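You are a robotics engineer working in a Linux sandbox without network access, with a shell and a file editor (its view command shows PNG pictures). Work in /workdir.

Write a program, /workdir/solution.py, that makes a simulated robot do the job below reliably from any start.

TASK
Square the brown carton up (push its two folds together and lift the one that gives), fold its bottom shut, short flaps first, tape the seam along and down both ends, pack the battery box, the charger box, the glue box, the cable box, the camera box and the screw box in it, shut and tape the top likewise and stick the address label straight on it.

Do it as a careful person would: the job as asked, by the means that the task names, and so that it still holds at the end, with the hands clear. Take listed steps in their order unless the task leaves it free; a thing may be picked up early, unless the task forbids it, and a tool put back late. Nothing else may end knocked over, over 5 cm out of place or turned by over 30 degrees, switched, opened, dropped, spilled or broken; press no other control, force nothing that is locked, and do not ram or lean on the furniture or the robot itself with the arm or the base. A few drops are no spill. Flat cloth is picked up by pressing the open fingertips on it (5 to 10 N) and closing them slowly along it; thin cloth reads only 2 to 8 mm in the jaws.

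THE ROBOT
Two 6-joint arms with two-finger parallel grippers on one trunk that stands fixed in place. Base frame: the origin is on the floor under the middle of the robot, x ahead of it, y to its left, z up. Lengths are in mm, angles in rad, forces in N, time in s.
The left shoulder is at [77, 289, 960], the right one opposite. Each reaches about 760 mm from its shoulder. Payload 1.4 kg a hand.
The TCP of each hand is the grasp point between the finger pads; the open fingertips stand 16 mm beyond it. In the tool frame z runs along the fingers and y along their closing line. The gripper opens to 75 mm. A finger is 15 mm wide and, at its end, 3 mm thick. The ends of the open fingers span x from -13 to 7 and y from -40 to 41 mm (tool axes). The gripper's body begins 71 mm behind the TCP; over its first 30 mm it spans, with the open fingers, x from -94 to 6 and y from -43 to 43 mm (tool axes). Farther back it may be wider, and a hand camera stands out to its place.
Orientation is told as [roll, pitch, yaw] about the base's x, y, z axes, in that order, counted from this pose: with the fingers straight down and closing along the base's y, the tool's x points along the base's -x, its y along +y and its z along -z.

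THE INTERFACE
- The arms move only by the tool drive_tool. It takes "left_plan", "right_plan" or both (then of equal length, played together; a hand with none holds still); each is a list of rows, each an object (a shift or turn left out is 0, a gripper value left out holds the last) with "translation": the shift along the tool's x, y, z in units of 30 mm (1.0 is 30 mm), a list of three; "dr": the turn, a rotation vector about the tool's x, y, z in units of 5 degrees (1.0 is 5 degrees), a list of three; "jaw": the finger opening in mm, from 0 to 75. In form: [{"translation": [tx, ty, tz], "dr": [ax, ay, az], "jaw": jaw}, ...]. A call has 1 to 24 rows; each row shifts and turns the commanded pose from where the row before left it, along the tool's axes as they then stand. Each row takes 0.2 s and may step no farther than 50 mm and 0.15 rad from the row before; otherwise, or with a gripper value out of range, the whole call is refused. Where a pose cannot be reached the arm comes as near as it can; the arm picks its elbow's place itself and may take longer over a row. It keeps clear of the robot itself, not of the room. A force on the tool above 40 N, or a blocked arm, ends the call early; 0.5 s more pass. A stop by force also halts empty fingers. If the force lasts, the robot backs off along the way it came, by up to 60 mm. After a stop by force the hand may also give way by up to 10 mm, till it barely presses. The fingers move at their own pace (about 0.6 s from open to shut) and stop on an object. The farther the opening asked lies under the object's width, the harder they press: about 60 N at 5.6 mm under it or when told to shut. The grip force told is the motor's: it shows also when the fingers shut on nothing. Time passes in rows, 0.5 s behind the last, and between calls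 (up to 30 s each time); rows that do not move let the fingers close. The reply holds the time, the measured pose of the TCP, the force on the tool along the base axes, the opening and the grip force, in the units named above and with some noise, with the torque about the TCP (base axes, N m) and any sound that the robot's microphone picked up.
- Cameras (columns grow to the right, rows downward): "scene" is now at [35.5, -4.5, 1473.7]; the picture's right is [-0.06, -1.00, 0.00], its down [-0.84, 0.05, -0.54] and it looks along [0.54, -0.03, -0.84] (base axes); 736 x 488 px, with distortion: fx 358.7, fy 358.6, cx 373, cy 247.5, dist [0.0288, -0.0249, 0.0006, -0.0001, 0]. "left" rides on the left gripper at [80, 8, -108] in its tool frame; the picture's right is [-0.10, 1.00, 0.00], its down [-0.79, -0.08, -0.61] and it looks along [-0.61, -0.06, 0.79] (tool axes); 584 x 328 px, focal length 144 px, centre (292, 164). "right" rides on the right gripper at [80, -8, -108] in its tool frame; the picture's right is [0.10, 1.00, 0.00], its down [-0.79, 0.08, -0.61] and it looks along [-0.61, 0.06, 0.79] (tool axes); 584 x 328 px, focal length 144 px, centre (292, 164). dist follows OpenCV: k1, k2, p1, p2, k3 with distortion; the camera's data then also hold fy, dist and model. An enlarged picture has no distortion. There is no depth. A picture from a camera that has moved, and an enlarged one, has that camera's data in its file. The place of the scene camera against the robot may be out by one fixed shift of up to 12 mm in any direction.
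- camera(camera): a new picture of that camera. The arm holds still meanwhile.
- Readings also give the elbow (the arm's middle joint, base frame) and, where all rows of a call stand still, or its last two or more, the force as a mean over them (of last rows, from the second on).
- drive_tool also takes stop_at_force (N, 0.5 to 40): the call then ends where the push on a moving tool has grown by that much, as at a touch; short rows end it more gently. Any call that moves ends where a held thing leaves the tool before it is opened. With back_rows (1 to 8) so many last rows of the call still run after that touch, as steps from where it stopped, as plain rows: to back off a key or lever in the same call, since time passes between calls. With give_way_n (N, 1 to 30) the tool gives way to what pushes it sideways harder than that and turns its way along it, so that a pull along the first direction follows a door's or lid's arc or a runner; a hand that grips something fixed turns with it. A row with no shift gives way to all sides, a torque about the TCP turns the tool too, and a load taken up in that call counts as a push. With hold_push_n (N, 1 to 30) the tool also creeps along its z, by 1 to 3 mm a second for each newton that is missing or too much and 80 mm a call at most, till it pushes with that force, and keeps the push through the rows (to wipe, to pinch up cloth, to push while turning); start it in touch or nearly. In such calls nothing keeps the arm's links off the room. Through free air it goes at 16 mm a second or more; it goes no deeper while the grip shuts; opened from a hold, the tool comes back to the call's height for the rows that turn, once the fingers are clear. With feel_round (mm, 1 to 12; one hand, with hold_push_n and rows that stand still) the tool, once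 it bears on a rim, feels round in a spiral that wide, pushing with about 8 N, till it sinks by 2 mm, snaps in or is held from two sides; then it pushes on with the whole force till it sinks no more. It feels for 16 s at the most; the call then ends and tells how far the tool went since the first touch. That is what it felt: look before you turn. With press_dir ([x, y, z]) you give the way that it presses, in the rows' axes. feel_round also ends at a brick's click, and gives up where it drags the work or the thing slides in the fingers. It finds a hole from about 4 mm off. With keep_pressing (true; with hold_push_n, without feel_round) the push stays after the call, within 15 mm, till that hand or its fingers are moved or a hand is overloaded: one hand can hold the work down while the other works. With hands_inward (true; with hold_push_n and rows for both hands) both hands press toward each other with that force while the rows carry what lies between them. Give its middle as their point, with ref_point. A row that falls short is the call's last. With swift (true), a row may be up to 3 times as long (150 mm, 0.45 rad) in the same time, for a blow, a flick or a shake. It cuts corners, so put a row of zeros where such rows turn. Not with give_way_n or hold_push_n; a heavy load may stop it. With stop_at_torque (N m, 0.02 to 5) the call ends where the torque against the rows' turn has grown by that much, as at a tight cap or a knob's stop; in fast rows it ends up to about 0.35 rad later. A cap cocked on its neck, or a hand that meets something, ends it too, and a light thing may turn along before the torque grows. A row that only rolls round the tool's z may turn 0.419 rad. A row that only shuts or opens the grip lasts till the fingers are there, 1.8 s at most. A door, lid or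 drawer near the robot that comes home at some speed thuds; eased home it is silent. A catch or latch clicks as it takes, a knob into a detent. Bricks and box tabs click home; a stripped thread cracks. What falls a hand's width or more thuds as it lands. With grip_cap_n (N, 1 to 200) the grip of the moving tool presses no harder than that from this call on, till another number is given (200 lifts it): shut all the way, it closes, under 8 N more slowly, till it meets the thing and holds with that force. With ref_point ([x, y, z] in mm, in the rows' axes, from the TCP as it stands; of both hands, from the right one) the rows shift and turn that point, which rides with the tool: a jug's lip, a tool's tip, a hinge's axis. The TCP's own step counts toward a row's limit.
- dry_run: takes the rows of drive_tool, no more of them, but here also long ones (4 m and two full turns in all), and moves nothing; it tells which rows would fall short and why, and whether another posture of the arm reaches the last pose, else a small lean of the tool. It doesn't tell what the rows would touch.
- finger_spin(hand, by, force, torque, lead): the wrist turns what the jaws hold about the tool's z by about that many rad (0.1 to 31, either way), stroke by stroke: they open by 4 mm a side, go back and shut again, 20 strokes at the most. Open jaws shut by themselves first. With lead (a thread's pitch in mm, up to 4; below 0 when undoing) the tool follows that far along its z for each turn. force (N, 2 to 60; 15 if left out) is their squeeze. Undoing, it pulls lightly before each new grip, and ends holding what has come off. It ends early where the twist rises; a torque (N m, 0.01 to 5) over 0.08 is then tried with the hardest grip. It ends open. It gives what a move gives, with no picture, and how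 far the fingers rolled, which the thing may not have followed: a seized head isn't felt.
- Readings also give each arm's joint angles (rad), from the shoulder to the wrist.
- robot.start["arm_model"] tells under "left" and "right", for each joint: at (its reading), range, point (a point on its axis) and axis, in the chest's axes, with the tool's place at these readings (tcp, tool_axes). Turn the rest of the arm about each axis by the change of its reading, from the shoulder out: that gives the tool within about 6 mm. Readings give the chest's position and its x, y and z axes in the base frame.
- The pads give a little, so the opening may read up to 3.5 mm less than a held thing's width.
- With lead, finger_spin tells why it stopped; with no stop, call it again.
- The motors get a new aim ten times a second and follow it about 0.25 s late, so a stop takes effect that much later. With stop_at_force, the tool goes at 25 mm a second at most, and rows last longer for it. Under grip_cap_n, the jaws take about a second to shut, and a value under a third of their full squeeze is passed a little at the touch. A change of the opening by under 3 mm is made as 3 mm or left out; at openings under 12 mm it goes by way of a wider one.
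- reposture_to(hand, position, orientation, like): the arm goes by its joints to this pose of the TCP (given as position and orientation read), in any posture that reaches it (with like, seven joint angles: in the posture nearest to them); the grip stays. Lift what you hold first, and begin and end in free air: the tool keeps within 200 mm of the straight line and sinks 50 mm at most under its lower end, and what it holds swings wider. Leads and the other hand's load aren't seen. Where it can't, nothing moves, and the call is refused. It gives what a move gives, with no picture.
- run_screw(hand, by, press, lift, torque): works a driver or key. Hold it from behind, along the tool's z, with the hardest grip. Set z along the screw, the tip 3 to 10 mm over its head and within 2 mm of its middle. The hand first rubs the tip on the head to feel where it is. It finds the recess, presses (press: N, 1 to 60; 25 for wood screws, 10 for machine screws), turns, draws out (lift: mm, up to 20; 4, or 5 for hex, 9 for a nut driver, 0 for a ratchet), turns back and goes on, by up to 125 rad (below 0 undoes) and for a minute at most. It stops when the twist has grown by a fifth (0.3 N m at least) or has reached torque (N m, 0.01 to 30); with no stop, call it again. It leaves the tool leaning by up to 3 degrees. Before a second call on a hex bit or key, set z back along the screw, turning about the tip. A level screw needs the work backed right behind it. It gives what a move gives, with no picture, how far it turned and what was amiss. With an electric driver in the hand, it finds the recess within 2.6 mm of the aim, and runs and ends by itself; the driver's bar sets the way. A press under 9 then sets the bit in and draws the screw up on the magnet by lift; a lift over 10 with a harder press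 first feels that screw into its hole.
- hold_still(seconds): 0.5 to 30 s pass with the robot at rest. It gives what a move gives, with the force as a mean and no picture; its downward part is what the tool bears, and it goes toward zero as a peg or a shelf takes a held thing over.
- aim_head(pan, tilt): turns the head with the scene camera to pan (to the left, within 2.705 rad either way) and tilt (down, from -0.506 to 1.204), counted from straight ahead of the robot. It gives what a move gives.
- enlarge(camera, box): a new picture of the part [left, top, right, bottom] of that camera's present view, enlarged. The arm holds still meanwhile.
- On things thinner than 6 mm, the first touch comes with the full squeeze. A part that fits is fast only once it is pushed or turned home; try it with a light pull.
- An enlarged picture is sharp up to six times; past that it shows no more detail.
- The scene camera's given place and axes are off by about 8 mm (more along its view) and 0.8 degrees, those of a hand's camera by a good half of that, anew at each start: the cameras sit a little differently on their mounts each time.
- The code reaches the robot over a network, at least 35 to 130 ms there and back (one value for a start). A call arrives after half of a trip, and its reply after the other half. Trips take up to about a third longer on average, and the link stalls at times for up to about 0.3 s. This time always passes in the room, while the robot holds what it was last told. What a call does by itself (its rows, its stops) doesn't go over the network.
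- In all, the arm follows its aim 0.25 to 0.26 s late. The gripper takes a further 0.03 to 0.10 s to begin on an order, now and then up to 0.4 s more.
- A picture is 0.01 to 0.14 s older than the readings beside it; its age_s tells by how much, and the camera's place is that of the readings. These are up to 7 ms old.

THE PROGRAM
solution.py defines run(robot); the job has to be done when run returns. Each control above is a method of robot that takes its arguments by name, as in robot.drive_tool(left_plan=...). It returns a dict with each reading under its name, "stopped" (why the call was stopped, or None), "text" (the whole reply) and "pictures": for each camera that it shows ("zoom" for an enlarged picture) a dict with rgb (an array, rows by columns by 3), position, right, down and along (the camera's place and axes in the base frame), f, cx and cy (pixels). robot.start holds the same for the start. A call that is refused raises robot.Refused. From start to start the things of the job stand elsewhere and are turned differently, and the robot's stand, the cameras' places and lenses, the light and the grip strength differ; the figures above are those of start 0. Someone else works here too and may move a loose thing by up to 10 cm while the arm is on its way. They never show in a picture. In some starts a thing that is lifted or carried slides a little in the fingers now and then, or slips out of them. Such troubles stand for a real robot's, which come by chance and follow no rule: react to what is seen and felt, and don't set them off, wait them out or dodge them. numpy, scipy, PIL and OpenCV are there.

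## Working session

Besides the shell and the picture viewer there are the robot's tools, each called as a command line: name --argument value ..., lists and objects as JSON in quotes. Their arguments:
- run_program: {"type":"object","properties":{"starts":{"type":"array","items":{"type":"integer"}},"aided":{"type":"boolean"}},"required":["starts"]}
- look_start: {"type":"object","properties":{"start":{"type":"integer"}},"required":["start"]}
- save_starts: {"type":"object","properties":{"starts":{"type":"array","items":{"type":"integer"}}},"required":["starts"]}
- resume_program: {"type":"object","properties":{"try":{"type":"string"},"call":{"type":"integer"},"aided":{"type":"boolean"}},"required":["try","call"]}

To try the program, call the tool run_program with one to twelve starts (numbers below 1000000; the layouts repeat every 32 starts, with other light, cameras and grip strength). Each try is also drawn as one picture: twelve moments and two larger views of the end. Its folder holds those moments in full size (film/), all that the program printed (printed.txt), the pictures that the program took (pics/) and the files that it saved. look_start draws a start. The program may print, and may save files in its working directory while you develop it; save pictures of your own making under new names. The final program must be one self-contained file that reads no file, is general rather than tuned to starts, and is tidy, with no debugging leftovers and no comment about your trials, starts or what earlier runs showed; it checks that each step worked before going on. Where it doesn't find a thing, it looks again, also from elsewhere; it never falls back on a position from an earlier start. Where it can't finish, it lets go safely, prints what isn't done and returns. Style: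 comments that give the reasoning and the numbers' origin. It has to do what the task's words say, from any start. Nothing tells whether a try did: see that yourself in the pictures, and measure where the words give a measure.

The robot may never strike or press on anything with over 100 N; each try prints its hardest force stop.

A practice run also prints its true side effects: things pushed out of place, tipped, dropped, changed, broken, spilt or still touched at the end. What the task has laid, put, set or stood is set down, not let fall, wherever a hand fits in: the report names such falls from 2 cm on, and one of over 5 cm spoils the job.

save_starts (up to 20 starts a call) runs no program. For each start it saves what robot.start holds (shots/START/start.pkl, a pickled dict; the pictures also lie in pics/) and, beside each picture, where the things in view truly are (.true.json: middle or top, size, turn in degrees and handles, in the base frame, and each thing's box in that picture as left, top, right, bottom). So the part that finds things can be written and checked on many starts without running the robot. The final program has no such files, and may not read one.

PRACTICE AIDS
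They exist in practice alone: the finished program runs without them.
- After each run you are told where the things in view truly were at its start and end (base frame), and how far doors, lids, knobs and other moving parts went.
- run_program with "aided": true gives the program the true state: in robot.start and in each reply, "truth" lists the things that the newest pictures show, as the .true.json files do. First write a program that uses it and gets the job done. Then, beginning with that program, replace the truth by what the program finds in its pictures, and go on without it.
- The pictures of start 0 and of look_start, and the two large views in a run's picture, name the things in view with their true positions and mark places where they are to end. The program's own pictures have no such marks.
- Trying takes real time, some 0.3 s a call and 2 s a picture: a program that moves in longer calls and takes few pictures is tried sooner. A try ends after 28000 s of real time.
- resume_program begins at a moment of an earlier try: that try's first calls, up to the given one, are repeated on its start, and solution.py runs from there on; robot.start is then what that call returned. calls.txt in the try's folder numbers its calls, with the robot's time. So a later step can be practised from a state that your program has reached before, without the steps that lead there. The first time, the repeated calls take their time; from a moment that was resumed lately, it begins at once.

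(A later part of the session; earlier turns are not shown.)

```bash
cd /workdir && sed -n 135,321p src/scene.py
```

```text
            if not (self.locate(name, [view]) or self.seek(name)) or np.linalg.norm((self.world[name] - place)[:2]) < 15:
                self.world[name] = place
                self.on_table.add(name)
        return [name for name, place in before.items() if self.world[name] is not place]

    def turn_right_way_round(self, view):
        """The flat carton's upper layer has a dark slot 170 mm from its left fold and 240 from its right one."""
        state = self.world["carton"]

        def darkness(y):
            line = [[local(state, x, y + across, TABLE + 13) for across in range(-9, 10)] for x in (-120, -100, -80, 80, 100, 120)]
            return -np.nanmean(np.min(lookup(view.light, view.pixels(np.array(line), self.world)), axis=1))

        if darkness(-HALF_LONG) > darkness(HALF_LONG - 2 * HALF_WIDE):
            self.world["carton"] = np.r_[local(state, 0, -2 * HALF_WIDE, 0)[:2], wrap(state[2] + 180), state[3:]]

    def survey(self):
        """Find everything, then let both hands look at it: one fit of all the pictures gives the things' places
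        together with the errors of the cameras and the arms."""
        world, marks = self.world, ["carton", *BOXES]
        self.rest()
        self.aim(*HEAD[0])
        world["table"] = find_table(self.overview, world)
        world["board"] = find_board(self.overview, world)
        for name in ("gun", "carton", "label", *BOXES):
            self.find(name, fresh=False)
        self.feeder = world["label"][:3]
        views = [self.look_closer("carton", "gun"), self.look_closer("label", *BOXES)]
        self.turn_right_way_round(views[0])
        for hand in HANDS:
            own, mirror = [], vec(SIDE[hand], 1, SIDE[hand], SIDE[hand])
            for (x, y, z), lean in SURVEY:
                self.go(hand, tip_at(vec(x, y if hand == "left" else -y - 80, z), leaning(*mirror * lean)))
                own.append(self.look(hand))
            self.rest(hand)
            # The fingers are never far off in their own camera; a wide search would take the gripper's body for them.
            for names, plays in ((marks, (40, 20)), (marks + ["fingers"], (10,))):
                fit(world, own, names, {key: ERRORS[key] for key in (hand, hand + " camera")}, plays)
            views += own
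        if fit(world, views, marks + ["fingers"], {**ERRORS, **dict.fromkeys(marks, (30, 30, 10))}, (8, 5, 3)) < 0.7:
            raise Failed("the cameras do not agree on where the things are")
        for hand in HANDS:
            self.arms.arm[hand].calibrate(world[hand])
        world["table"], world["board"] = find_table(self.overview, world), find_board(self.overview, world)
        for name in ("gun", "label"):
            self.find(name)
        self.feeder = world["label"][:3]

    def fixtures(self):
        """The blocks that stay: the board, made thick, and the feeder with the label that juts from it."""
        if self.feeder is None:
            return []
        middle, K, half = cuboid(board_shape(self.world["board"])[:1], turn(Z, self.world["board"][2]) @ turn(Y, BOARD_LEAN))
        return [(middle + 40 * K[:, 0], K, half + 40 * X), (local(self.feeder, 14, 0, TABLE + 38), turn(Z, self.feeder[2]), vec(72, 60, 38))]

    def block_of(self, name, state=None):
        state = self.world[name] if state is None else state
        if name in BOXES:
            return (*on_table(state, TABLE + BOXES[name][2] / 2), vec(*BOXES[name]) / 2)
        if name == "gun":
            return (*on_table(state, GUN_HEIGHT), vec(155, 64, 29))
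        return cuboid(shape_of(name, *state), turn(Z, state[2]))

    def blocks(self, *but):
        return self.fixtures() + [self.block_of(name) for name in self.on_table - {"label", *but}]

    def obstacles(self, name):
        """The blocks to be minded in getting at a thing; it does no harm if the hand brushes the flat carton."""
        return self.blocks(name, *["carton"] * int(self.world["carton"][WALLS] < 10))

    def room(self, hand, pose, blocks, push=(0, 0, 0), jaw=0.0, carried=None):
        """1 or more where a pose is well within reach and clear of the blocks, below 0 where it may touch one, below -1
        where it cannot be taken. The robot tests its stand against the command, which lies beyond the pose by the bend
        of the joints."""
        arm = self.arms.arm[hand]
        q = arm.joints(*pose)
        if slack(q) < 0:
            return slack(q) / 0.1 - 1
        q = q + arm.bend(q, vec(*push))
        return min(slack(q) / 0.1, (gap_to_stand(hand, pose_for(hand, q)) - arm.off_the_stand) / 10,
                   gap(arm_balls(hand, pose, jaw, arm.carried if carried is None else carried), blocks) / 12)

    def go(self, hand, pose, jaw=None, but=()):
        """A free move: straight in the joints if that is clear, else raised, else drawn in toward the shoulder."""
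        arms, arm = self.arms, self.arms.arm[hand]
        start, end, drawn_in = arm.q, arm.joints(*pose), arm.joints(*REST[hand])
        # In free air the hand need not be exact, so it may go a little beyond what the plans allow.
        if slack(end) < -0.08:
            raise Failed(f"the {hand} hand cannot reach {np.round(pose[0])}")
        other = HANDS[hand == "left"]
        other_arm = arm_balls(other, arms.goal(other), arms.width(other), arms.arm[other].carried)
        blocks, width = self.blocks(*but) + [TABLE_TOP], max(arms.width(hand), jaw or 0)
        pace = 0.6 if len(arm.carried) else 1.0

        def raised(q, by):
            return np.clip(q + vec(0, -by, 0, by, 0, 0), np.minimum(q, LOW + 0.05), np.maximum(q, HIGH - 0.05))

        def rating(route):
            path = [arm.goal] + arms.arc(hand, route, 0.6)
            gaps = np.array([min(gap(balls, blocks), gap_between(balls, other_arm) - 20, gap_to_stand(hand, step))
                             for step in path for balls in [arm_balls(hand, step, width, arm.carried)]])
            # 20 mm are wanted, except near an end that has less itself.
            steps = np.arange(len(path))
            return 1.2 + (gaps - np.minimum(20, np.minimum(gaps[0] + 4 * steps, gaps[-1] + 4 * steps[::-1]))).min() / 10

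        routes = [[start, end]] + [[start, raised(start, a), raised(end, b), end]
                                   for a, b in ((0, 0.15), (0.15, 0), (0.15, 0.15), (0, 0.3), (0.3, 0), (0.3, 0.3), (0.5, 0.5))]
        routes += [[start, raised(start, a), np.r_[start[0], drawn_in[1:]], np.r_[end[0], drawn_in[1:]], raised(end, a), end] for a in (0.2, 0.4)]
        route, mark = best_of(routes, rating)
        if mark < -1.5:
            raise Failed(f"the {hand} hand has no clear way to {np.round(pose[0])}")
        arm.trim[:] = 0
        arms.play({hand: arms.arc(hand, route, pace)}, jaw=None if jaw is None else {hand: jaw}, push={hand: np.zeros(3)})

    def rest(self, *hands):
        for hand in hands or HANDS:
            if apart(self.arms.goal(hand), REST[hand])[0] > 30 or self.arms.width(hand) > 5:
                self.go(hand, REST[hand], jaw=0)

    def see_carton(self, *others):
        """Look at the standing carton, which may also be in one of the other given states. Unless nearly all of an
        outline fits, seek it at the middle of the brown patch too, turned either way; the best match counts."""
        state = self.world["carton"]
        # Only the uppermost flaps move, and these only till they are shut for good.
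        uppermost = np.repeat([round(state[TIPPED]) == tipped for tipped in (1, 3)], 4)
        spread = (15, 15, 8, 6, *12 * (uppermost & (state[4:12] != 90)))

        found, share = self.best_match("carton", (state, *others), self.look_closer("carton"), spread, (25, 10, 4), 0.96)
        if share > 0.85:
            self.world["carton"] = found
            return
        self.aim(*HEAD[0])
        card = from_above(self.overview, self.world, self.overview.likeliest("card"), TABLE + 90)
        brown = patches(over_table(self.world) & (card > 0.5), 130 ** 2)
        # Till some flaps are shut, it may have been pushed out of square as well.
        slants = () if np.any(state[4:12] == 90) else (60, 30, 120)
        kinds = [state, *others] + [np.r_[kind[:3], walls, kind[4:]] for walls in slants for kind in (state, *others)]

        def on_patch(kind, turned):
            rest = np.r_[kind[2] + turned, kind[3:]]
            middle = np.vstack([points for _, points in shape_of("carton", 0, 0, *rest)]).mean(0)
            return np.r_[brown[0].mean(0) - middle[:2], rest]

        # From afar the carton's outline is much the same whichever side is up, so a closer look decides that.
        guesses = [state, *others] + [on_patch(kind, turned) for kind in kinds for turned in range(-45, 46, 15) if brown]
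        matches, shares = zip(*(self.best_match("carton", [guess for guess in guesses if guess[TIPPED] == tipped], self.overview,
                                                (50, 50, 12, 25, *spread[4:]), (60, 25, 10, 4), 0.96)
                                for tipped in dict.fromkeys(kind[TIPPED] for kind in kinds)))
        self.world["carton"] = matches[0]
        found, share = self.best_match("carton", matches, self.look_closer("carton"), spread, (25, 10, 4), 0.96)
        # The close picture is sharp enough to lose the edge of a lower flap that is bent by a few degrees.
        if share <= (0.55 if max(shares) > 0.9 else 0.65):
            self.world["carton"] = state
            raise Failed("the carton is not in sight as it should be")
        self.world["carton"] = found

    def sees_inside(self, name):
        """Whether the left hand, over the open carton, sees that box's colour on 6 square cm of its inside."""
        view = self.look("left")
        spots = np.array([[local(self.world["carton"], a, b, TABLE + 30) for a in range(-80, 81, 3)] for b in range(-110, 111, 3)])
        pixels = view.pixels(spots, self.world)
        if material_of(name) == "white":
            # In the shade of the walls white may be darker than the table, but it is still twice as bright as the card.
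            light = lookup(view.light, pixels)
            like = (light > 2 * np.nanmedian(light)) & (np.linalg.norm(lookup(view.tint, pixels), axis=2) < 0.2)
        else:
            like = lookup(view.likeliest(name).astype(np.float32), pixels) > 0.4
        return np.sum(like) * 3 ** 2 > 600

    def sees_tape(self, top):
        """Whether the card is redder in the middle than beside it, all along the seam and down both end walls. The
        tape's ratio of red to green is 8 to 23 % above the card's, except where it glints: there it is brighter."""
        place, from_head = self.world["carton"], self.look_closer("carton")
        self.go("right", peering_pose(place, top))
        from_hand = self.look("right")
        self.rest("right")

        def colour(view, stations, *asides):
            points = np.array([[local(place, aside, *station) for aside in asides] for station in stations])
            return np.nanmean(lookup(np.log(view.rgb + 1), view.pixels(points, self.world)), axis=1)

        def taped(view, stations, glint=math.inf):
            red, green, _ = (colour(view, stations, -11, -7, 7, 11) - colour(view, stations, -60, -45, 45, 60)).T
            return np.all((red - green > 0.04) | (red > glint))

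        near, far = ([(end * (HALF_LONG + CARD), top - down) for down in (18, 32)] for end in (1, -1))
        return taped(from_head, [(along, top) for along in range(-100, 101, 25)], 0.12) and taped(from_head, near) and taped(from_hand, far)
```

```bash
cd /workdir && sed -n '775,880p' runs/136_start1113/log.txt | grep -v 'FIT\|back_off' | cut -c1-175; grep -n "def fold_short_flaps" -A62 src/job.py
```

```text
[577  976] > fold_short_flaps
[578  981]  m23 l:[405  91 946] lag[-2  1 -1] P[0 0 0] w0 
[579  986]  m21 r:[ 392 -188  944] lag[0 0 1] P[0 0 0] w0 
[581  987]  m3 l:[401  91 909] lag[1 1 1] P[0 0 0] w0 r:[ 392 -187  911] lag[ 0  0 -1] P[0 0 0] w0 
[582  988]  m3 l:[402  71 911] lag[ 0  6 -1] P[ 0 -2  0] w0 r:[ 394 -170  911] lag[-1 -3 -1] P[0 2 0] w0 
[583  989]  m3 l:[402  55 907] lag[ 0 -3  0] P[ 0 -3 -1] w0 r:[ 395 -150  909] lag[-1  2 -2] P[ 0  3 -1] w0 
[584  991]  m3 l:[399  37 894] lag[ 1 -6  3] P[ 0 -3 -2] w0 r:[ 397 -128  898] lag[-2  0 -1] P[ 0  3 -2] w0 
[585  992]  m3 l:[399  18 876] lag[ 1 -3  3] P[ 0 -3 -3] w0 r:[ 397 -110  879] lag[-1 -1  0] P[ 0  2 -3] w0 
[586  993]  m3 l:[399  10 856] lag[ 1 -3  1] P[ 0 -1 -3] w0 r:[ 396 -101  858] lag[ 0 -1 -1] P[ 0  0 -3] w0 
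[587  994]  m3 l:[398  10 832] lag[ 1 -4  2] P[ 0  0 -4] w0 r:[ 397 -101  833] lag[-1  0  1] P[ 0 -1 -4] w0 
[588  995]  m3 l:[399  14 814] lag[1 4 0] P[ 0  1 -3] w0 r:[ 396 -108  818] lag[-1 -6 -4] P[ 0 -2 -3] w0 
[589  996]  m3 l:[401  33 801] lag[0 2 1] P[ 0  3 -2] w0 r:[ 395 -109  817] lag[ -1 -21 -15] P[ 0 -4 -2] w0 
[590  998]  m2 l:[401  35 801] lag[0 0 1] P[ 0  3 -2] w0 r:[ 396 -109  817] lag[ -1 -21 -15] P[ 0 -4 -1] w0 
[591  998]  m2 l:[399  35 801] lag[2 0 1] P[ 0  3 -2] w0 r:[ 396 -109  817] lag[ -1 -21 -15] P[ 0 -4 -1] w0 
[592 1002]  m16 l:[400  85 909] lag[ 2 -1  1] P[0 0 0] w0 r:[ 393 -179  909] lag[0 0 2] P[0 0 0] w0 
[592 1002]  EXC fold_short_flaps Failed('a flap does not give')
[593 1003]  m3 l:[398  86 908] lag[ 2 -1  1] P[0 0 0] w0 r:[ 393 -179  909] lag[0 0 0] P[0 0 0] w0 
[594 1005]  m6 l:[397 101 972] lag[1 0 3] P[0 0 0] w0 
[595 1007]  m6 r:[ 388 -196  971] lag[2 0 3] P[0 0 0] w0 
[596 1012] m23 l:[152 545 983] lag[ 0 -2  1] P[0 0 0] w0 
[597 1017] m21 r:[ 151 -544  984] lag[1 1 0] P[0 0 0] w0 
[601 1018] > fold_short_flaps
[602 1024]  m23 l:[403  90 944] lag[0 1 1] P[0 0 0] w0 
[603 1029]  m22 r:[ 392 -187  945] lag[0 1 1] P[0 0 0] w0 
[605 1030]  m3 l:[401  91 909] lag[2 0 1] P[0 0 0] w0 r:[ 392 -187  911] lag[0 0 0] P[0 0 0] w0 
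[606 1031]  m1 l:[402  92 907] lag[ 1 -1  3] P[0 0 0] w0 
[607 1032]  m1 l:[404  90 912] lag[-1  1 -1] P[0 0 0] w0 
[608 1033]  m3 l:[406  69 915] lag[-3  7 -5] P[ 0 -2  0] w0 r:[ 393 -165  911] lag[ 0 -7  0] P[0 2 0] w0 
[609 1034]  m3 l:[402  40 912] lag[-1 13 -4] P[ 0 -3 -1] w0 r:[ 393 -136  909] lag[  1 -13  -1] P[ 0  3 -1] w0 
[610 1036]  m3 l:[398  36 893] lag[ 3 -4  4] P[ 0  0 -2] w0 r:[ 392 -128  893] lag[3 1 3] P[ 0  0 -1] w0 
[611 1037]  m3 l:[397  22 874] lag[ 4 -6  5] P[ 0  0 -1] w0 r:[ 390 -114  875] lag[5 2 4] P[ 0  0 -1] w0 
[612 1038]  m2 l:[397  20 873] lag[ 3 -4  6] P[ 0  0 -1] w0 r:[ 390 -114  873] lag[5 2 6] P[ 0  0 -1] w0 
[613 1039]  m3 l:[398   8 855] lag[ 2 -1  2] P[ 0  0 -1] w0 r:[ 391 -106  855] lag[4 4 3] P[ 0  0 -1] w0 
[614 1040]  m3 l:[398   8 833] lag[ 1 -2  1] P[ 0  0 -1] w0 r:[ 392 -106  833] lag[3 5 1] P[ 0  0 -1] w0 
[615 1042]  m3 l:[402  12 819] lag[-2  6 -5] P[ 0  0 -1] w0 r:[ 393 -111  820] lag[ 2 -3 -6] P[ 0 -1 -1] w0 
[616 1043]  m3 l:[407  32 806] lag[-6  2 -4] P[ 0  2 -1] w0 r:[ 393 -113  818] lag[  1 -18 -16] P[ 0 -2 -1] w0 
[617 1044]  m2 l:[404  35 803] lag[-3  0 -1] P[ 0  3 -2] w0 r:[ 393 -113  818] lag[  2 -18 -16] P[ 0 -3 -3] w0 
[618 1045]  m2 l:[403  36 803] lag[-2 -1 -1] P[ 0  3 -2] w0 r:[ 393 -112  818] lag[  1 -18 -17] P[ 0 -3 -3] w0 
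[619 1046]  m2 l:[404  48 799] lag[-2  1 -2] P[ 0  3 -1] w0 r:[ 394 -114  817] lag[  0 -31 -20] P[ 0 -4 -2] w0 
[620 1047]  m2 l:[404  49 798] lag[-2  0 -1] P[ 0  4 -1] w0 r:[ 394 -114  817] lag[  0 -30 -20] P[ 0 -4 -2] w0 
[621 1048]  m2 l:[404  49 798] lag[-2  0 -1] P[ 0  4 -1] w0 r:[ 394 -114  817] lag[  0 -30 -20] P[ 0 -3 -2] w0 
[622 1051]  m16 l:[404  82 911] lag[-2  1 -1] P[0 0 0] w0 r:[ 392 -179  909] lag[0 0 2] P[0 0 0] w0 
[622 1051]  EXC fold_short_flaps Failed('a flap does not give')
[623 1052]  m3 l:[404  82 913] lag[ 0  0 -1] P[0 0 0] w0 r:[ 391 -180  907] lag[2 1 1] P[0 0 0] w0 
[624 1054]  m6 l:[403  97 978] lag[-1  1 -1] P[0 0 0] w0 
[625 1056]  m6 r:[ 387 -197  973] lag[2 1 1] P[0 0 0] w0 
[626 1061] m23 l:[150 542 985] lag[ 1  1 -1] P[0 0 0] w0 
[627 1066] m21 r:[ 152 -543  986] lag[ 0  1 -2] P[0 0 0] w0 
[628 1066] > fold_short_flaps
[629 1072]  m23 l:[404  90 946] lag[-1  1  0] P[0 0 0] w0 
[630 1077]  m22 r:[ 392 -190  944] lag[0 3 2] P[0 0 0] w0 
[632 1078]  m3 l:[402  90 910] lag[1 1 1] P[0 0 0] w0 r:[ 392 -188  910] lag[0 2 0] P[0 0 0] w0 
[633 1079]  m3 l:[403  67 913] lag[ 0  9 -2] P[ 0 -2  0] w0 r:[ 393 -167  911] lag[ 0 -5 -1] P[0 2 0] w0 
[634 1080]  m3 l:[401  38 909] lag[ 0 15 -2] P[ 0 -3 -1] w0 r:[ 394 -137  910] lag[  0 -12  -2] P[ 0  3 -1] w0 
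[635 1082]  m3 l:[397  32 893] lag[ 3 -1  3] P[ 0  0 -1] w0 r:[ 392 -130  893] lag[3 2 4] P[ 0  0 -1] w0 
[636 1083]  m3 l:[395  21 872] lag[ 5 -5  7] P[ 0  0 -1] w0 r:[ 391 -116  874] lag[5 5 6] P[ 0  0 -1] w0 
[637 1084]  m2 l:[394  20 870] lag[ 6 -4  9] P[ 0  0 -1] w0 r:[ 390 -114  872] lag[5 3 7] P[ 0  0 -1] w0 
[638 1085]  m2 l:[396  16 872] lag[4 0 7] P[ 0 -1 -1] w0 r:[ 390 -113  873] lag[5 2 7] P[ 0  1 -1] w0 
[639 1086]  m3 l:[396   7 855] lag[ 3 -1  2] P[ 0 -1 -1] w0 r:[ 395 -103  859] lag[ 1  1 -2] P[ 0  1 -1] w0 
[640 1087]  m3 l:[395   7 832] lag[ 4 -2  2] P[ 0  0 -1] w0 r:[ 395 -101  835] lag[ 1  0 -2] P[ 0  0 -1] w0 
[641 1088]  m3 l:[399  15 815] lag[ 1  3 -1] P[ 0  0 -1] w0 r:[ 395 -108  819] lag[ 0 -6 -5] P[ 0  0 -2] w0 
[642 1089]  m2 l:[399  18 815] lag[ 1 -1  0] P[ 0  1 -1] w0 r:[ 395 -109  819] lag[ 1 -5 -5] P[ 0 -2 -3] w0 
[643 1090]  m3 l:[403  31 804] lag[-2  4 -2] P[ 0  1 -1] w0 r:[ 395 -111  816] lag[  0 -20 -15] P[ 0 -3 -2] w0 
[644 1091]  m2 l:[402  33 802] lag[-2  2 -1] P[ 0  2 -2] w0 r:[ 395 -111  817] lag[  0 -20 -15] P[ 0 -3 -2] w0 
[645 1092]  m2 l:[401  35 801] lag[0 0 0] P[ 0  2 -2] w0 r:[ 395 -111  817] lag[  0 -20 -15] P[ 0 -4 -2] w0 
[646 1096]  m15 l:[402  84 910] lag[ 1 -1  0] P[0 0 0] w0 r:[ 394 -179  909] lag[-1  1  1] P[0 0 0] w0 
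[646 1096]  EXC fold_short_flaps Failed('a flap does not give')
[647 1097]  m3 l:[402  84 910] lag[ 0 -1  1] P[0 0 0] w0 r:[ 392 -181  908] lag[1 2 2] P[0 0 0] w0 
[648 1099]  m6 l:[399 101 975] lag[ 1 -1  1] P[0 0 0] w0 
[649 1101]  m6 r:[ 390 -197  973] lag[1 1 2] P[0 0 0] w0 
[650 1106] m23 l:[149 542 984] lag[2 1 0] P[0 0 0] w0 
[651 1111] m21 r:[ 152 -545  986] lag[-1  3 -2] P[0 0 0] w0 
[652 1111] > fold_short_flaps
[653 1116]  m23 l:[405  90 948] lag[-2  0 -3] P[0 0 0] w0 
[654 1121]  m22 r:[ 392 -188  945] lag[1 1 0] P[0 0 0] w0 
[656 1123]  m3 l:[401  90 910] lag[2 0 1] P[0 0 0] w0 r:[ 391 -189  912] lag[ 1  2 -1] P[0 0 0] w0 
[657 1124]  m1 r:[ 393 -188  909] lag[0 0 1] P[0 0 0] w0 
[658 1125]  m3 l:[404  68 913] lag[-1  7 -3] P[ 0 -2  0] w0 r:[ 394 -165  910] lag[-1 -8  1] P[0 2 0] w0 
[659 1126]  m3 l:[400  40 909] lag[ 1 12 -2] P[ 0 -3 -1] w0 r:[ 395 -137  908] lag[  0 -13  -1] P[ 0  3 -1] w0 
[660 1127]  m3 l:[398  31 893] lag[3 0 4] P[ 0  0 -1] w0 r:[ 393 -128  894] lag[2 0 3] P[ 0  0 -1] w0 
[661 1128]  m3 l:[395  20 874] lag[ 5 -5  5] P[ 0  0 -1] w0 r:[ 393 -114  874] lag[2 2 5] P[ 0  0 -1] w0 
[662 1129]  m2 l:[394  19 871] lag[ 6 -4  8] P[ 0  0 -1] w0 r:[ 393 -113  874] lag[3 1 5] P[ 0  0 -1] w0 
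[663 1130]  m2 l:[395  17 872] lag[ 5 -2  7] P[ 0 -1 -1] w0 r:[ 393 -113  874] lag[3 1 5] P[ 0  0 -1] w0 
[664 1131]  m3 l:[396   5 854] lag[4 1 3] P[ 0 -1 -1] w0 r:[ 393 -106  855] lag[3 3 3] P[ 0  0 -1] w0 
[665 1133]  m3 l:[396   6 832] lag[ 4 -1  2] P[ 0 -1 -1] w0 r:[ 393 -106  833] lag[3 4 0] P[ 0 -1 -1] w0 
[666 1134]  m3 l:[400  14 816] lag[ 1  3 -2] P[ 0  0 -1] w0 r:[ 395 -111  820] lag[ 1 -4 -6] P[ 0 -1 -1] w0 
[667 1135]  m3 l:[401  32 803] lag[ 0  3 -1] P[ 0  1 -1] w0 r:[ 394 -112  818] lag[  0 -19 -16] P[ 0 -2 -1] w0 
[668 1136]  m2 l:[401  33 802] lag[0 1 0] P[ 0  2 -2] w0 r:[ 394 -114  817] lag[  1 -17 -15] P[ 0 -3 -2] w0 
[669 1137]  m2 l:[400  34 801] lag[0 0 0] P[ 0  2 -2] w0 r:[ 395 -114  817] lag[  0 -18 -15] P[ 0 -3 -2] w0 
[670 1138]  m2 l:[401  45 798] lag[ 0  3 -1] P[ 0  2 -1] w0 r:[ 393 -145  798] lag[ 1  0 -1] P[ 0 -4 -1] w0 
[672 1146]  m14 l:[400  24 886] lag[ 0 -1  2] P[0 0 0] w0 r:[ 393 -120  886] lag[2 1 2] P[0 0 0] w0 
[673 1148]  m5 l:[402  54 962] lag[ 0 -2  1] P[0 0 0] w0 r:[ 393 -151  961] lag[1 2 3] P[0 0 0] w0 
[674 1153]  m23 l:[151 544 985] lag[ 1 -2 -1] P[0 0 0] w0 
[675 1158]  m21 r:[ 152 -544  986] lag[ 0  2 -2] P[0 0 0] w0 
504:    def fold_short_flaps(self):
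505-        """They stay shut only after they have been bent far in and held there; the longer while the carton is empty,
506-        for then a long flap that rubs on them shoves it away."""
507-        arms, top, entries, (near, far) = self.arms, TOP[self.tipped], self.flaps(short=True), self.long_flaps()
508-        # The hands keep midway between the edges of the long flaps.
509-        place = local(self.carton, FLAP * (sin(near) - sin(far)) / 2, 0, self.carton[2])
510-
511-        def pose_of(hand, angle, off=3.0):
512-            return short_flap_pose(hand, place, top, angle, off)
513-
514-        def normal_of(hand, angle):
515-            return turn(Z, place[2]) @ vec(0, -SIDE[hand] * cos(angle), -sin(angle))
516-
517-        angles = (min(0, *self.carton[entries]), 20, 40, 60, 80, 100, 120, 140, 155)
518-        self.fold(pose_of, normal_of, [dict.fromkeys(HANDS, angle) for angle in angles], 3, 4)
519-        arms.hold(4 if self.packed else 8)
520-        arms.follow(both(lambda hand: [pose_of(hand, angle) for angle in (130, 100, 70, 50)]), push=both(lambda hand: 0 * Z), step=10)
521-        arms.together(lambda hand: shifted(arms.goal(hand), 75 * Z - 30 * normal_of(hand, 0)), step=20)
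522-        self.expect(entries, 88)
523-        self.check_carton()
524-        if min(self.carton[entries]) < 70:
525-            raise Failed("a short flap springs back too far")
526-        self.expect(entries, 90)
527-
528-    def long_flap_normal(self, hand, angle):
529-        return turn(Z, self.carton[2]) @ vec(SIDE[hand] * cos(angle), 0, -sin(angle))
530-
531-    def break_crease(self, stiff):
532-        """Bend only that hand's long flap. The other crease has been bent before and is too weak to hold the carton
533-        against it, so the other fingertip backs the wall, 10 mm below its crease."""
534-        def pose_of(hand, angle, off=3.0):
535-            return long_flap_pose(hand, self.carton, TOP[self.tipped] - 77 * (hand != stiff), angle, off)
536-
537-        stages = [{**dict.fromkeys(HANDS, 0), stiff: angle} for angle in range(0, 71, 10)]
538-        self.fold(pose_of, self.long_flap_normal, stages, 5, 8)
539-        self.arms.follow(both(lambda hand: [pose_of(hand, stage[hand], 18) for stage in stages[::-1]]), push=both(lambda hand: 0 * Z), step=12)
540-        self.check_carton()
541-
542-    def crease_long_flaps(self):
543-        """Both at once, so that their pushes cancel. Held shut for a while, they spring back to about 53 degrees: near
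544-        enough for one hand to shut both."""
545-        arms, place, top, entries = self.arms, self.carton[:3], TOP[self.tipped], self.flaps(short=False)
546-
547-        def pose_of(hand, angle, off=3.0):
548-            return long_flap_pose(hand, place, top, angle, off)
549-
550-        angles = np.linspace(min(self.carton[entries]) - 3, 90, 10)
551-        self.fold(pose_of, self.long_flap_normal, [dict.fromkeys(HANDS, angle) for angle in angles], 5, 8)
552-        arms.together(lambda hand: pose_of(hand, 90), lambda hand: -9 * Z, rows=2)
553-        arms.hold(7)
554-        away = both(lambda hand: turn(Z, place[2]) @ Y * SIDE[hand])
555-        arms.together(lambda hand: pose_of(hand, 90), lambda hand: 0 * Z, rows=2)
556-        arms.follow(both(lambda hand: [pose_of(hand, 70), pose_of(hand, 50, 8), pose_of(hand, 30, 15),
557-                                       shifted(pose_of(hand, 30, 15), 150 * away[hand] + 30 * Z)]), step=12)
558-        self.expect(entries, 53)
559-        self.check_carton()
560-        if min(self.carton[entries]) < 30:
561-            raise Failed("a long flap springs back too far")
562-
563-    def fold_flaps(self):
564-        """A short flap that stands a few degrees too high jams the long ones, so a second try begins with it too, if the
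565-        long flaps leave the 95 mm that a hand needs between them."""
566-        self.check_carton()
```

```bash
cd /workdir && python3 -W ignore tmp/rf.py 136_start1113:370 136_start1113:598 136_start1113:601 136_start1113:676
```

```text
136_start1113:370 ['carton'] 0.65 was 0.65 [array([401.1, -47.8,  -1.1,  88.1,  90. ,  90. ,  90. ,  90. ,   0. ,   0. ,   0. ,   0. ,   1. ])]
136_start1113:598 ['carton'] 0.68 was 0.68 [array([395.1, -48.2,  -2. ,  87.8,  90. ,  90. ,  90. ,  90. ,   3.8,   0.8,   3.8,  -3.6,   3. ])]
136_start1113:601 ['carton'] 0.94 was 0.94 [array([395. , -47.6,  -2.2,  87.7,  90. ,  90. ,  90. ,  90. ,   6.7,   0.1,  14.1,  -3.4,   3. ])]
136_start1113:676 ['carton'] 0.87 was 0.87 [array([395.1, -48.8,  -2. ,  87.8,  90. ,  90. ,  90. ,  90. ,  88. ,   0.3,  86.9,  -3.5,   3. ])]
```

View /workdir/tmp/t.png

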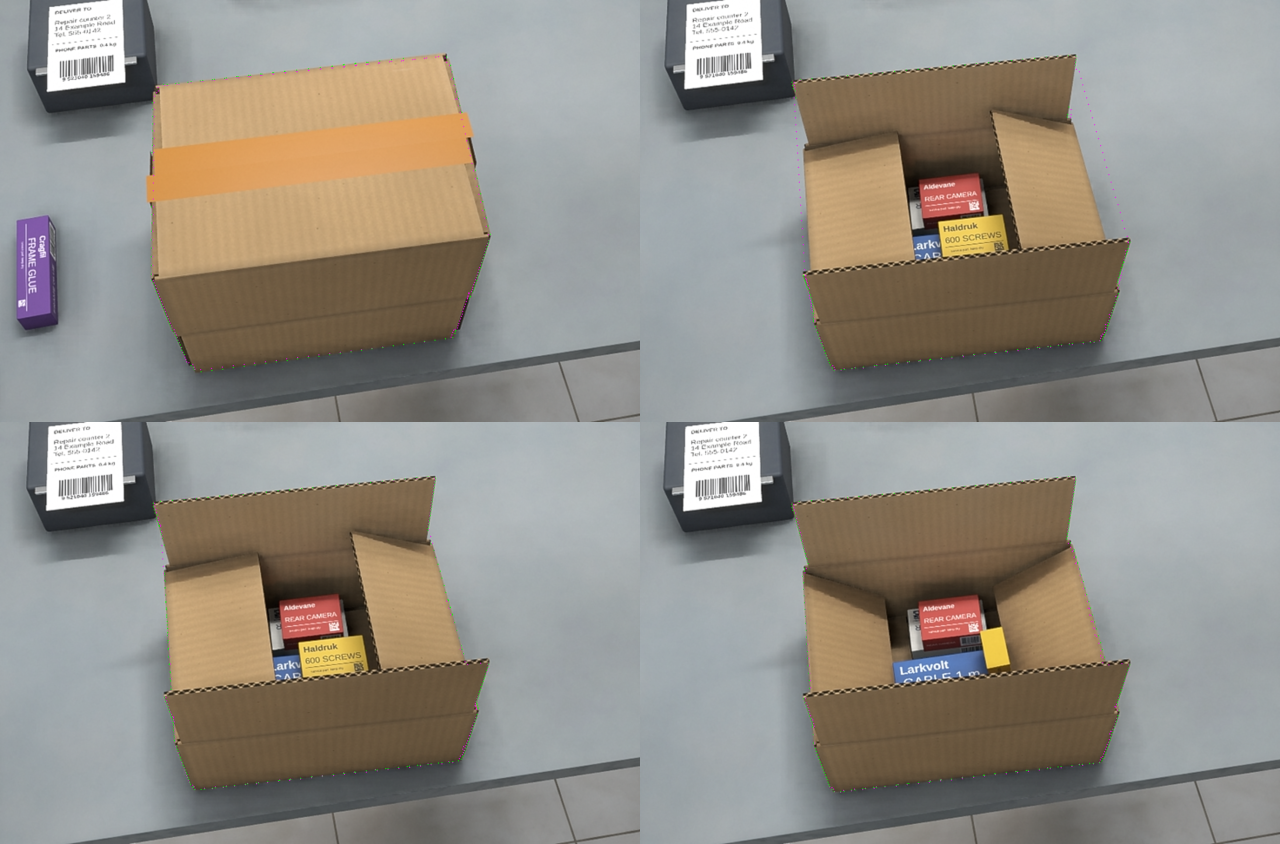

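```bash
cd /workdir && sed -n '/===== pack the screw/,/===== fold the top/p' runs/136_start1113/log.txt | cut -c1-200; grep -n "def pack" -B32 -A62 src/job.py | cut -d- -f2- | cut -c1-200
```

```text
[544  919] ===== pack the screw box
[544  919] > pack screw
[545  919]  FIT carton 0.95 [545] [394.9 -47.7  -2.   87.6  90.   90.   90.   90.   -0.4   0.   -0.7  -3.7   3. ] | true 
[545  919]  > refind screw
[545  919]  > take screw
[546  925]   m22 l:[498 413 799] lag[-3  3  3] P[0 0 0] w62 
[547  925]   FIT screw 1.00 [547] [494.2 429.4 -89.7] | true None
[548  926]   m2 l:[494 409 771] lag[0 3 4] P[0 0 0] w62 
[549  926]   m1 l:[492 411 773] lag[2 0 2] P[0 0 0] w62 
[550  927]   m1 l:[492 412 773] lag[ 2 -1  2] P[0 0 0] w62 
[551  928]   m1 l:[495 412 774] lag[-1  0  1] P[0 0 0] w62 
[552  930]   m4 l:[495 412 748] lag[-1 -1 -1] P[0 0 0] w62 
[553  931]   m1 l:[494 411 746] lag[0 0 1] P[0 0 0] w38 
[554  932]   m1 l:[494 411 746] lag[0 0 1] P[0 0 0] w38 
[555  934]   m5 l:[497 411 801] lag[-3  0  1] P[0 0 0] w38 
[555  934]  > refind screw
[556  940]  m24 l:[ 398   -2 1008] lag[ -3 -57 -36] P[0 0 0] w38 
[557  941]  m6 l:[395 -60 968] lag[-1  0  3] P[0 0 0] w38 
[558  941]  FIT carton 0.77 [558] [395.1 -47.7  -2.2  87.6  90.   90.   90.   90.   -0.4   0.   -0.7  -3.7   3. ] | true 
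[559  942]  m1 l:[395 -61 970] lag[0 2 2] P[0 0 0] w38 
[560  945]  m10 l:[391 -69 837] lag[ 0  1 -1] P[0 0 0] w38 
[561  946]  m3 l:[393 -78 826] lag[ -1  10 -19] P[0 0 0] w37 
[562  947]  m3 l:[392 -85 816] lag[ -1  16 -21] P[0 0 0] w37 
[565  950]  m1 l:[392 -87 818] lag[0 0 0] P[0 0 0] w50 
[565  950]  EXC pack Failed("a move was cut short (row 1 (row 1: the arm can't take that pose from this posture; short by 0.0 mm and 0.07 rad))")
[565  950] > back_off
[566  951]  m3 l:[392 -87 818] lag[0 0 0] P[0 0 0] w50 r:[ 147 -537  983] lag[0 0 0] P[0 0 0] w0 
[567  954]  m13 l:[395 -59 970] lag[ 0 -1  1] P[0 0 0] w50 
[568  955]  m1 r:[ 147 -537  983] lag[0 0 0] P[0 0 0] w0 
[568  955] > pack screw
[569  961]  m24 l:[216 539 982] lag[-64   4   2] P[0 0 0] w0 
[570  962]  m3 l:[151 542 985] lag[ 0  0 -1] P[0 0 0] w0 
[571  962]  FIT carton 0.94 [571] [394.9 -47.7  -2.1  87.6  90.   90.   90.   90.   -0.4   0.   -0.7  -3.7   3. ] | true 
[572  968]  m24 l:[447  36 975] lag[-53 -96  -3] P[0 0 0] w0 
[573  969]  m3 l:[393 -61 973] lag[ 2  1 -1] P[0 0 0] w0 
[574  969] ===== fold the top flaps
            if not self.holds("right"):
                self.world["slip"] = np.zeros(6)
                self.fetch("gun")
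                self.check_carton()
            self.lay_tape()
            self.tape_laid = True
        self.scene.rest("left")
        self.lay_gun_down()
        self.check_carton()
        taped, self.tape_laid = self.scene.sees_tape(TOP[self.tipped]), False
        if not taped:
            raise Failed("the tape does not run along the seam and down both ends")
        self.expect(self.flaps(short=False), 90)

    # ---- packing

    def over_carton(self):
        """The left hand's pose above the open top."""
        return best_of((entry_pose(self.carton, lean) for lean in (12, 18, 24, 30)), lambda pose: self.scene.room("left", pose, []))[0]

    @contextlib.contextmanager
    def in_carton(self, pose):
        """The left hand goes from over the carton to 10 mm above this pose, and afterwards out again."""
        arms, entry = self.arms, self.arms.goal("left")
        self.confirm_carton()
        arms.settle("left", within=3, tries=2)
        arms.line("left", shifted(pose, 38 * Z), step=15)
        arms.line("left", shifted(pose, 10 * Z), step=10)
        yield
        arms.line("left", blend(pose, entry, 0.2), step=8)
        arms.line("left", entry, step=20)

719:    def pack(self, name):
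        arms, scene = self.arms, self.scene
        if name in self.packed:
            return
        self.check_carton()
        if name not in scene.on_table and not self.holds("left"):
            # It has slipped out of the fingers, maybe over the carton.
            scene.go("left", self.over_carton())
            if scene.sees_inside(name):
                return self.packed.add(name)
        if self.holds("left") and distance(self.carton, self.plan.packing) > 14:
            self.park(name)
        self.move_to(self.plan.packing)
        self.fetch(name)
        grasp = self.held["left"][1]
        scene.go("left", self.over_carton())
        if not self.holds("left"):
            raise Failed("the load was lost on the way")
        with self.in_carton(packing_pose(self.carton, name, grasp)):
            arms.shift("left", -12 * Z, step=4)
            self.let_go("left", 13)
            self.packed.add(name)
        if not scene.sees_inside(name):
            scene.rest()
            if scene.seek(name):
                self.packed.remove(name)
                raise Failed("the box lies on the table")
        elif LANES[name][1]:
            self.centre_in_carton(name, grasp)

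    def centre_in_carton(self, name, grasp):
        """A box that lies on others must keep clear of the short flaps; else it is taken again and slid to the middle."""
        arms, scene = self.arms, self.scene
        for _ in range(2):
            self.check_carton()
            place = self.world[name] = berth(self.carton, name)
            # The near flap hides about half of it.
            scene.locate(name, [scene.look_closer("carton")], (6, 15, 3), play=15, least=0.3)
            off = turn(Z, self.carton[2]) @ Y
            off *= off[:2] @ (self.world[name] - place)[:2]
            if np.linalg.norm(off) < leeway(name, place[3]):
                return
            scene.go("left", self.over_carton(), jaw=BOXES[name][1] + 14)
            with self.in_carton(shifted(packing_pose(self.carton, name, grasp), off)):
                arms.settle("left", within=2, tries=2)
                arms.shift("left", -10 * Z, step=4)
                arms.grip("left", 0, grip_cap_n=40)
                arms.line("left", shifted(arms.pose("left"), 2 * Z - off), step=3)
                arms.settle("left", tries=3)
                arms.grip("left", BOXES[name][1] + 13, grip_cap_n=200)

    # ---- label

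    def take_label(self):
        arms, scene, plan = self.arms, self.scene, self.plan
        self.check_carton()
        self.world["label"] = np.r_[scene.feeder, LABEL_HEIGHT]
        if not scene.locate("label", [scene.look_closer("label")], (8, 8, 3)):
            scene.find("label")
        scene.feeder = self.world["label"][:3]
        if plan.labelling_needs(self.carton[:3])[1] < 0.5:
            self.move_to(plan.choose(places_near(self.carton, range(325, 461, 15), range(-20, -261, -20), range(0, 61, 15)), plan.labelling_needs))
        grasp = plan.label_grasp(self.carton)[0]
```

```bash
cd /workdir && sed -n '60,245p' src/bot.py
```

```text
    def lever(self, q, point):
        """Joint torques per newton along x, y and z at this point of the tool frame."""
        J = jacobian(self.hand, q)
        return J[:3].T + np.cross(J[3:].T, pose_for(self.hand, q)[1] @ point / 1000)

    def bend(self, q, push):
        """How far each joint's spring is wound up by the load and by a push at the working point. The robot takes an
        arm for blocked that stays 0.25 rad or 100 mm behind its command, so the push is kept a good way below that."""
        wound = self.lever(q, self.load[1])[:, 2] * self.load[0] / STIFFNESS if self.load[0] else np.zeros(6)
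        if np.any(push):
            pushing = self.lever(q, self.point) @ push / STIFFNESS
            wound += pushing / max(1, np.abs(pushing).max() / 0.18, apart(pose_for(self.hand, q), pose_for(self.hand, q + pushing))[0] / self.longest_lead)
        return wound

    def lead(self):
        """How far each joint's command runs ahead for friction; trim corrects it for either way."""
        return self.drag * stiction(self.q) + (self.trim[0] * (1 - self.drag) + self.trim[1] * (1 + self.drag)) / 2

    def command(self, pose, push):
        q = self.joints(*pose)
        if q is None:
            raise Failed(f"the {self.hand} hand cannot reach {np.round(pose[0])}")
        self.drag = np.clip(self.drag + (q - self.q) / 0.003, -1, 1)
        self.goal, self.q, self.push = pose, q, push
        # The robot refuses a command that comes too near its stand; the push is then made weaker.
        for share in (1, 0.8, 0.6, 0.4):
            command = pose_for(self.hand, np.clip(q + self.lead() + self.bend(q, share * push), LOW + 0.004, HIGH - 0.004))
            if not np.any(push) or gap_to_stand(self.hand, command) > 2:
                break
        return command


class Arms:
    """Both arms, driven through absolute poses (position, orientation matrix) in the base frame."""

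    def __init__(self, robot):
        self.robot = robot
        self.reply = robot.start
        self.arm = {h: Arm(h, robot.start) for h in HANDS}
        self.waiting = None
        # The robot keeps its arms so much farther apart than their balls need; more is allowed for once it objects.
        self.elbow_room = 25.0

    def start_afresh(self):
        """The rows count from the commanded pose, which a stop leaves only roughly known. A move by the joints to
        where the hand is (a little off, if that is too near the robot's stand) makes it known again."""
        for hand, arm in self.arm.items():
            p, R = read_pose(self.reply, hand)
            for away in (0, 15, 40):
                with contextlib.suppress(self.robot.Refused):
                    self.reply = self.robot.reposture_to(hand=hand, position=(p + away * unit(X + Z)).tolist(),
                                                         orientation=self.reply[hand + "_orientation"], like=self.reply[hand + "_joint angles"])
                    p = p + away * unit(X + Z)
                    break
            arm.restart(self.reply)
            arm.sent = p, R

    def pose(self, hand):
        return self.arm[hand].place(read_joints(self.reply, hand))

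    def goal(self, hand):
        return self.arm[hand].goal

    def width(self, hand):
        return float(self.reply[hand + "_width"])

    def lag(self, hand):
        """How far the working point is short of its goal."""
        return self.spot(hand, self.goal(hand)) - self.spot(hand)

    def play(self, paths, jaw=None, push=None, **options):
        """One pose a row for each hand, while the push (N) ramps to the given one."""
        count = len(next(iter(paths.values())))
        ramps = {h: (self.arm[h].push, np.array((push or {}).get(h, self.arm[h].push), float)) for h in paths}
        commands = self.waiting or [{h: self.arm[h].sent for h in paths}]
        for i in range(count):
            a = commands[-1]
            b = {h: self.arm[h].command(paths[h][i], f0 + (f1 - f0) * (i + 1) / count) for h, (f0, f1) in ramps.items()}
            # A row may be 50 mm and 8.6 degrees at most.
            n = max(1, *(math.ceil(max(d / 48, t / 8.4)) for d, t in (apart(a[h], b[h]) for h in paths)))
            commands += [{h: blend(a[h], b[h], (k + 1) / n) for h in paths} for k in range(n)]
        if not self.waiting:
            self.send_all(commands, jaw or {}, options)

    @contextlib.contextmanager
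    def without_pause(self):
        """The moves of both hands that are made within are sent together."""
        commands = self.waiting = [both(lambda hand: self.arm[hand].sent)]
        try:
            yield
        finally:
            self.waiting = None
        self.send_all(commands, {}, {})

    def send_all(self, commands, jaw, options):
        for first in range(0, len(commands) - 1, 24):
            self.send(commands[first:first + 25], jaw, options)

    def send(self, commands, jaw, options):
        """One call, from the first of these commands through the others."""
        plans = {}
        for hand in commands[0]:
            steps = [compose(inverse(a[hand]), b[hand]) for a, b in zip(commands, commands[1:])]
            plans[hand + "_plan"] = [{"translation": (p / 30).tolist(), "dr": (np.degrees(rotvec(R)) / 5).tolist()} for p, R in steps]
            if hand in jaw:
                plans[hand + "_plan"][0]["jaw"] = float(jaw[hand])
            self.arm[hand].sent = commands[-1][hand]
        self.reply = self.robot.drive_tool(**plans, **options)
        trouble = self.reply["stopped"] or " ".join(str(value) for key, value in self.reply.items() if "out of reach" in key)
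        if trouble:
            for hand in commands[0]:
                if "blocked" in trouble and hand in trouble:
                    self.arm[hand].longest_lead -= 5
                if "robot's body" in trouble:
                    self.arm[hand].off_the_stand = 8.0
            if "other arm" in trouble:
                self.elbow_room = 40.0
            self.start_afresh()
            raise Failed(f"a move was cut short ({trouble})")

    def follow(self, ways, step=30.0, swing=7.0, rows=1, **options):
        """Go straight from pose to pose, at most step mm and swing degrees a row; hands keep in step."""
        paths = {h: [] for h in ways}
        last = {h: self.goal(h) for h in ways}
        for i in range(len(next(iter(ways.values())))):
            n = max(rows, *(math.ceil(max(d / step, t / swing) - 1e-6) for d, t in (apart(last[h], w[i]) for h, w in ways.items())))
            for h, w in ways.items():
                paths[h] += [blend(last[h], w[i], (k + 1) / n) for k in range(n)]
                last[h] = w[i]
        self.play(paths, **options)

    def line(self, hand, pose, jaw=None, push=None, **options):
        self.follow({hand: [pose]}, jaw=None if jaw is None else {hand: jaw},
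                    push=None if push is None else {hand: push}, **options)

    def together(self, pose_of, push_of=None, **options):
        """Both hands go straight to their poses; pose and push are functions of the hand."""
        self.follow(both(lambda hand: [pose_of(hand)]), push=push_of and both(push_of), **options)

    def shift(self, hand, by, **options):
        self.line(hand, shifted(self.goal(hand), by), **options)

    def arc(self, hand, stops, pace=1.0):
        """The poses, a row apart, as the joints turn evenly from one of these joint readings to the next."""
        path = []
        for a, b in zip(stops, stops[1:]):
            for n in itertools.count(max(1, int(np.abs(b - a).max() / 0.15))):
                leg = [self.arm[hand].place(a + (b - a) * k / n) for k in range(n + 1)]
                if all(d < 38 * pace and t < 7.2 * pace for d, t in map(apart, leg, leg[1:])):
                    break
            path += leg[1:]
        return path

    def settle(self, *hands, within=1.5, tries=4):
        """In free air: lead each joint on by what it still lacks."""
        for _ in range(tries):
            off = [h for h in hands if np.any(np.array(apart(self.pose(h), self.goal(h))) > (within, max(0.6, within / 2)))]
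            if not off:
                return
            for hand in off:
                arm = self.arm[hand]
                lack = arm.q - read_joints(self.reply, hand)
                lack[np.abs(lack) < (0.0015, 0.0015, 0.0015, 0.003, 0.003, 0.005)] = 0
                arm.trim = np.clip(arm.trim + lack * np.array([arm.drag < -0.9, arm.drag > 0.9]), -TRIM_LIMIT, TRIM_LIMIT)
                arm.drag = np.where(lack != 0, np.sign(lack), arm.drag)
            self.play({h: [self.goal(h)] for h in off})

    def spot(self, hand, pose=None):
        """Where the working point (fingertip, roller) is, now or at the given pose."""
        p, R = pose or self.pose(hand)
        return p + R @ self.arm[hand].point

    def bear(self, hand, pose, push, **options):
        """Press down on something. The goal then goes to the height at which the hand has come to rest, so that it
        presses with just that push."""
        self.line(hand, pose, push=push, **options)
        for _ in range(2):
            self.shift(hand, -np.clip(self.lag(hand)[2], -8, 8) * Z, rows=2)

    def hold(self, seconds):
        self.reply = self.robot.hold_still(seconds=seconds)

    def grip(self, hand, jaw, **options):
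        self.play({hand: [self.goal(hand)]}, jaw={hand: jaw}, **options)
        return self.width(hand)
```

```bash
cd /workdir && grep -n "LANES" -B4 -A3 src/poses.py | head -70 | cut -c1-190; grep -n "def entry_pose" -A22 src/poses.py; cat tmp/packstat2.py
```

```text
127-
128-
129-# Where each box goes: how far ahead of the carton's middle, on which other box, and how far the hand leans for it
130-# to get its bulk past the wall. The ends stay free for the short flaps to swing in.
131:LANES = {"battery": (-3, (), 0), "charger": (54, (), 22), "glue": (-61, (), -22),
132-         "cable": (-3, ("battery",), 0), "camera": (50, ("charger",), 18), "screw": (-3, ("battery", "cable"), 0)}
133-
134-
135-def berth(carton, name):
136-    """A box's state in the carton, midway between its ends even where the walls are a little out of square."""
137:    ahead, under, _ = LANES[name]
138-    middle = local(carton, ahead, -(HALF_WIDE + ahead) * cos(carton[WALLS]), 0)
139-    return vec(*middle[:2], carton[2] + 90, TABLE + 2 * CARD + sum(BOXES[other][2] for other in under))
140-
--
146-
147-
148-def packing_pose(carton, name, grasp):
149-    """The left hand lengthwise in the carton, camera to the left: only so does it fit in."""
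150:    (x, y, _, underside), lean = berth(carton, name), LANES[name][2]
151-    K = turn(Z, carton[2]) @ turn(Y, -lean) @ turn(Z, 90 if grasp[1][0, 0] > 0 else -90)
152-    return compose((vec(x, y, underside + BOXES[name][1] / 2 * abs(sin(lean))), K), grasp)
153-
155:def entry_pose(place, lean):
156-    """A held box just over the open top flaps."""
157-    return tip_at(local(place, 0, -12, MIDDLE[3] + HALF_HIGH + FLAP + 42), leaning(place[2], lean * 2 / 3, -lean, 90))
158-
159-
160-def label_pose(place, along, height, roll, skew, lean=55):
161-    """One left finger over the label and one under it, pitched about its short side; skew brings the arm in from the left."""
162-    return tip_at(local(place, along, 0, height), turn(Z, place[2]) @ turn(Y, 90 - lean) @ leaning(skew, 90, 0, roll))
163-
164-
165-def label_spot(place):
166-    """On the near long flap, long side along the seam, as the board shows it."""
167-    return vec(*local(place, -42, 0, 0)[:2], place[2] - 90)
168-
169-
170-def dab_pose(spot, along, across, above=0.0):
171-    """The right fingertip on the label."""
172-    return tip_at(local(spot, along, across, TOP[3] + above), leaning(spot[2], -25, 25))
173-
174-
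175-def poke_point(place, tipped, offset):
176-    """The point between the fingertips: so far from the walls' middle toward the top flaps."""
177-    return local(place, 0, 0, MIDDLE[tipped]) + turn(Z, place[2]) @ turn(Y, 90 * tipped) @ X * offset
import glob,re,numpy as np,collections
R=collections.defaultdict(list)
for d in sorted(glob.glob('/workdir/runs/11[29]*')+glob.glob('/workdir/runs/12*')):
    try: L=open(d+'/log.txt').read().split('\n')
    except: continue
    for i,l in enumerate(L):
        m=re.search(r'===== pack the (\w+)',l)
        if m:
            seg=[]
            for x in L[i+1:]:
                if '=====' in x: break
                seg.append(x)
            for k,x in enumerate(seg):
                if re.search(r'\]  m3 l:[^r]*$',x) and k+1<len(seg) and ' m1 l' in seg[k+1]:
                    lag=np.array(re.findall(r'lag\[([^\]]*)\]',x)[0].split(),int); R[m.group(1)].append((*lag,d[-4:])); break
for n,v in R.items():
    a=np.array([x[:3] for x in v]); print(n,len(v),'x',np.percentile(a[:,0],[0,50,100]),'z',np.percentile(a[:,2],[0,10,50,90,100]),[(int(x[0]),int(x[2]),x[3]) for x in v if x[2]<-9])
```

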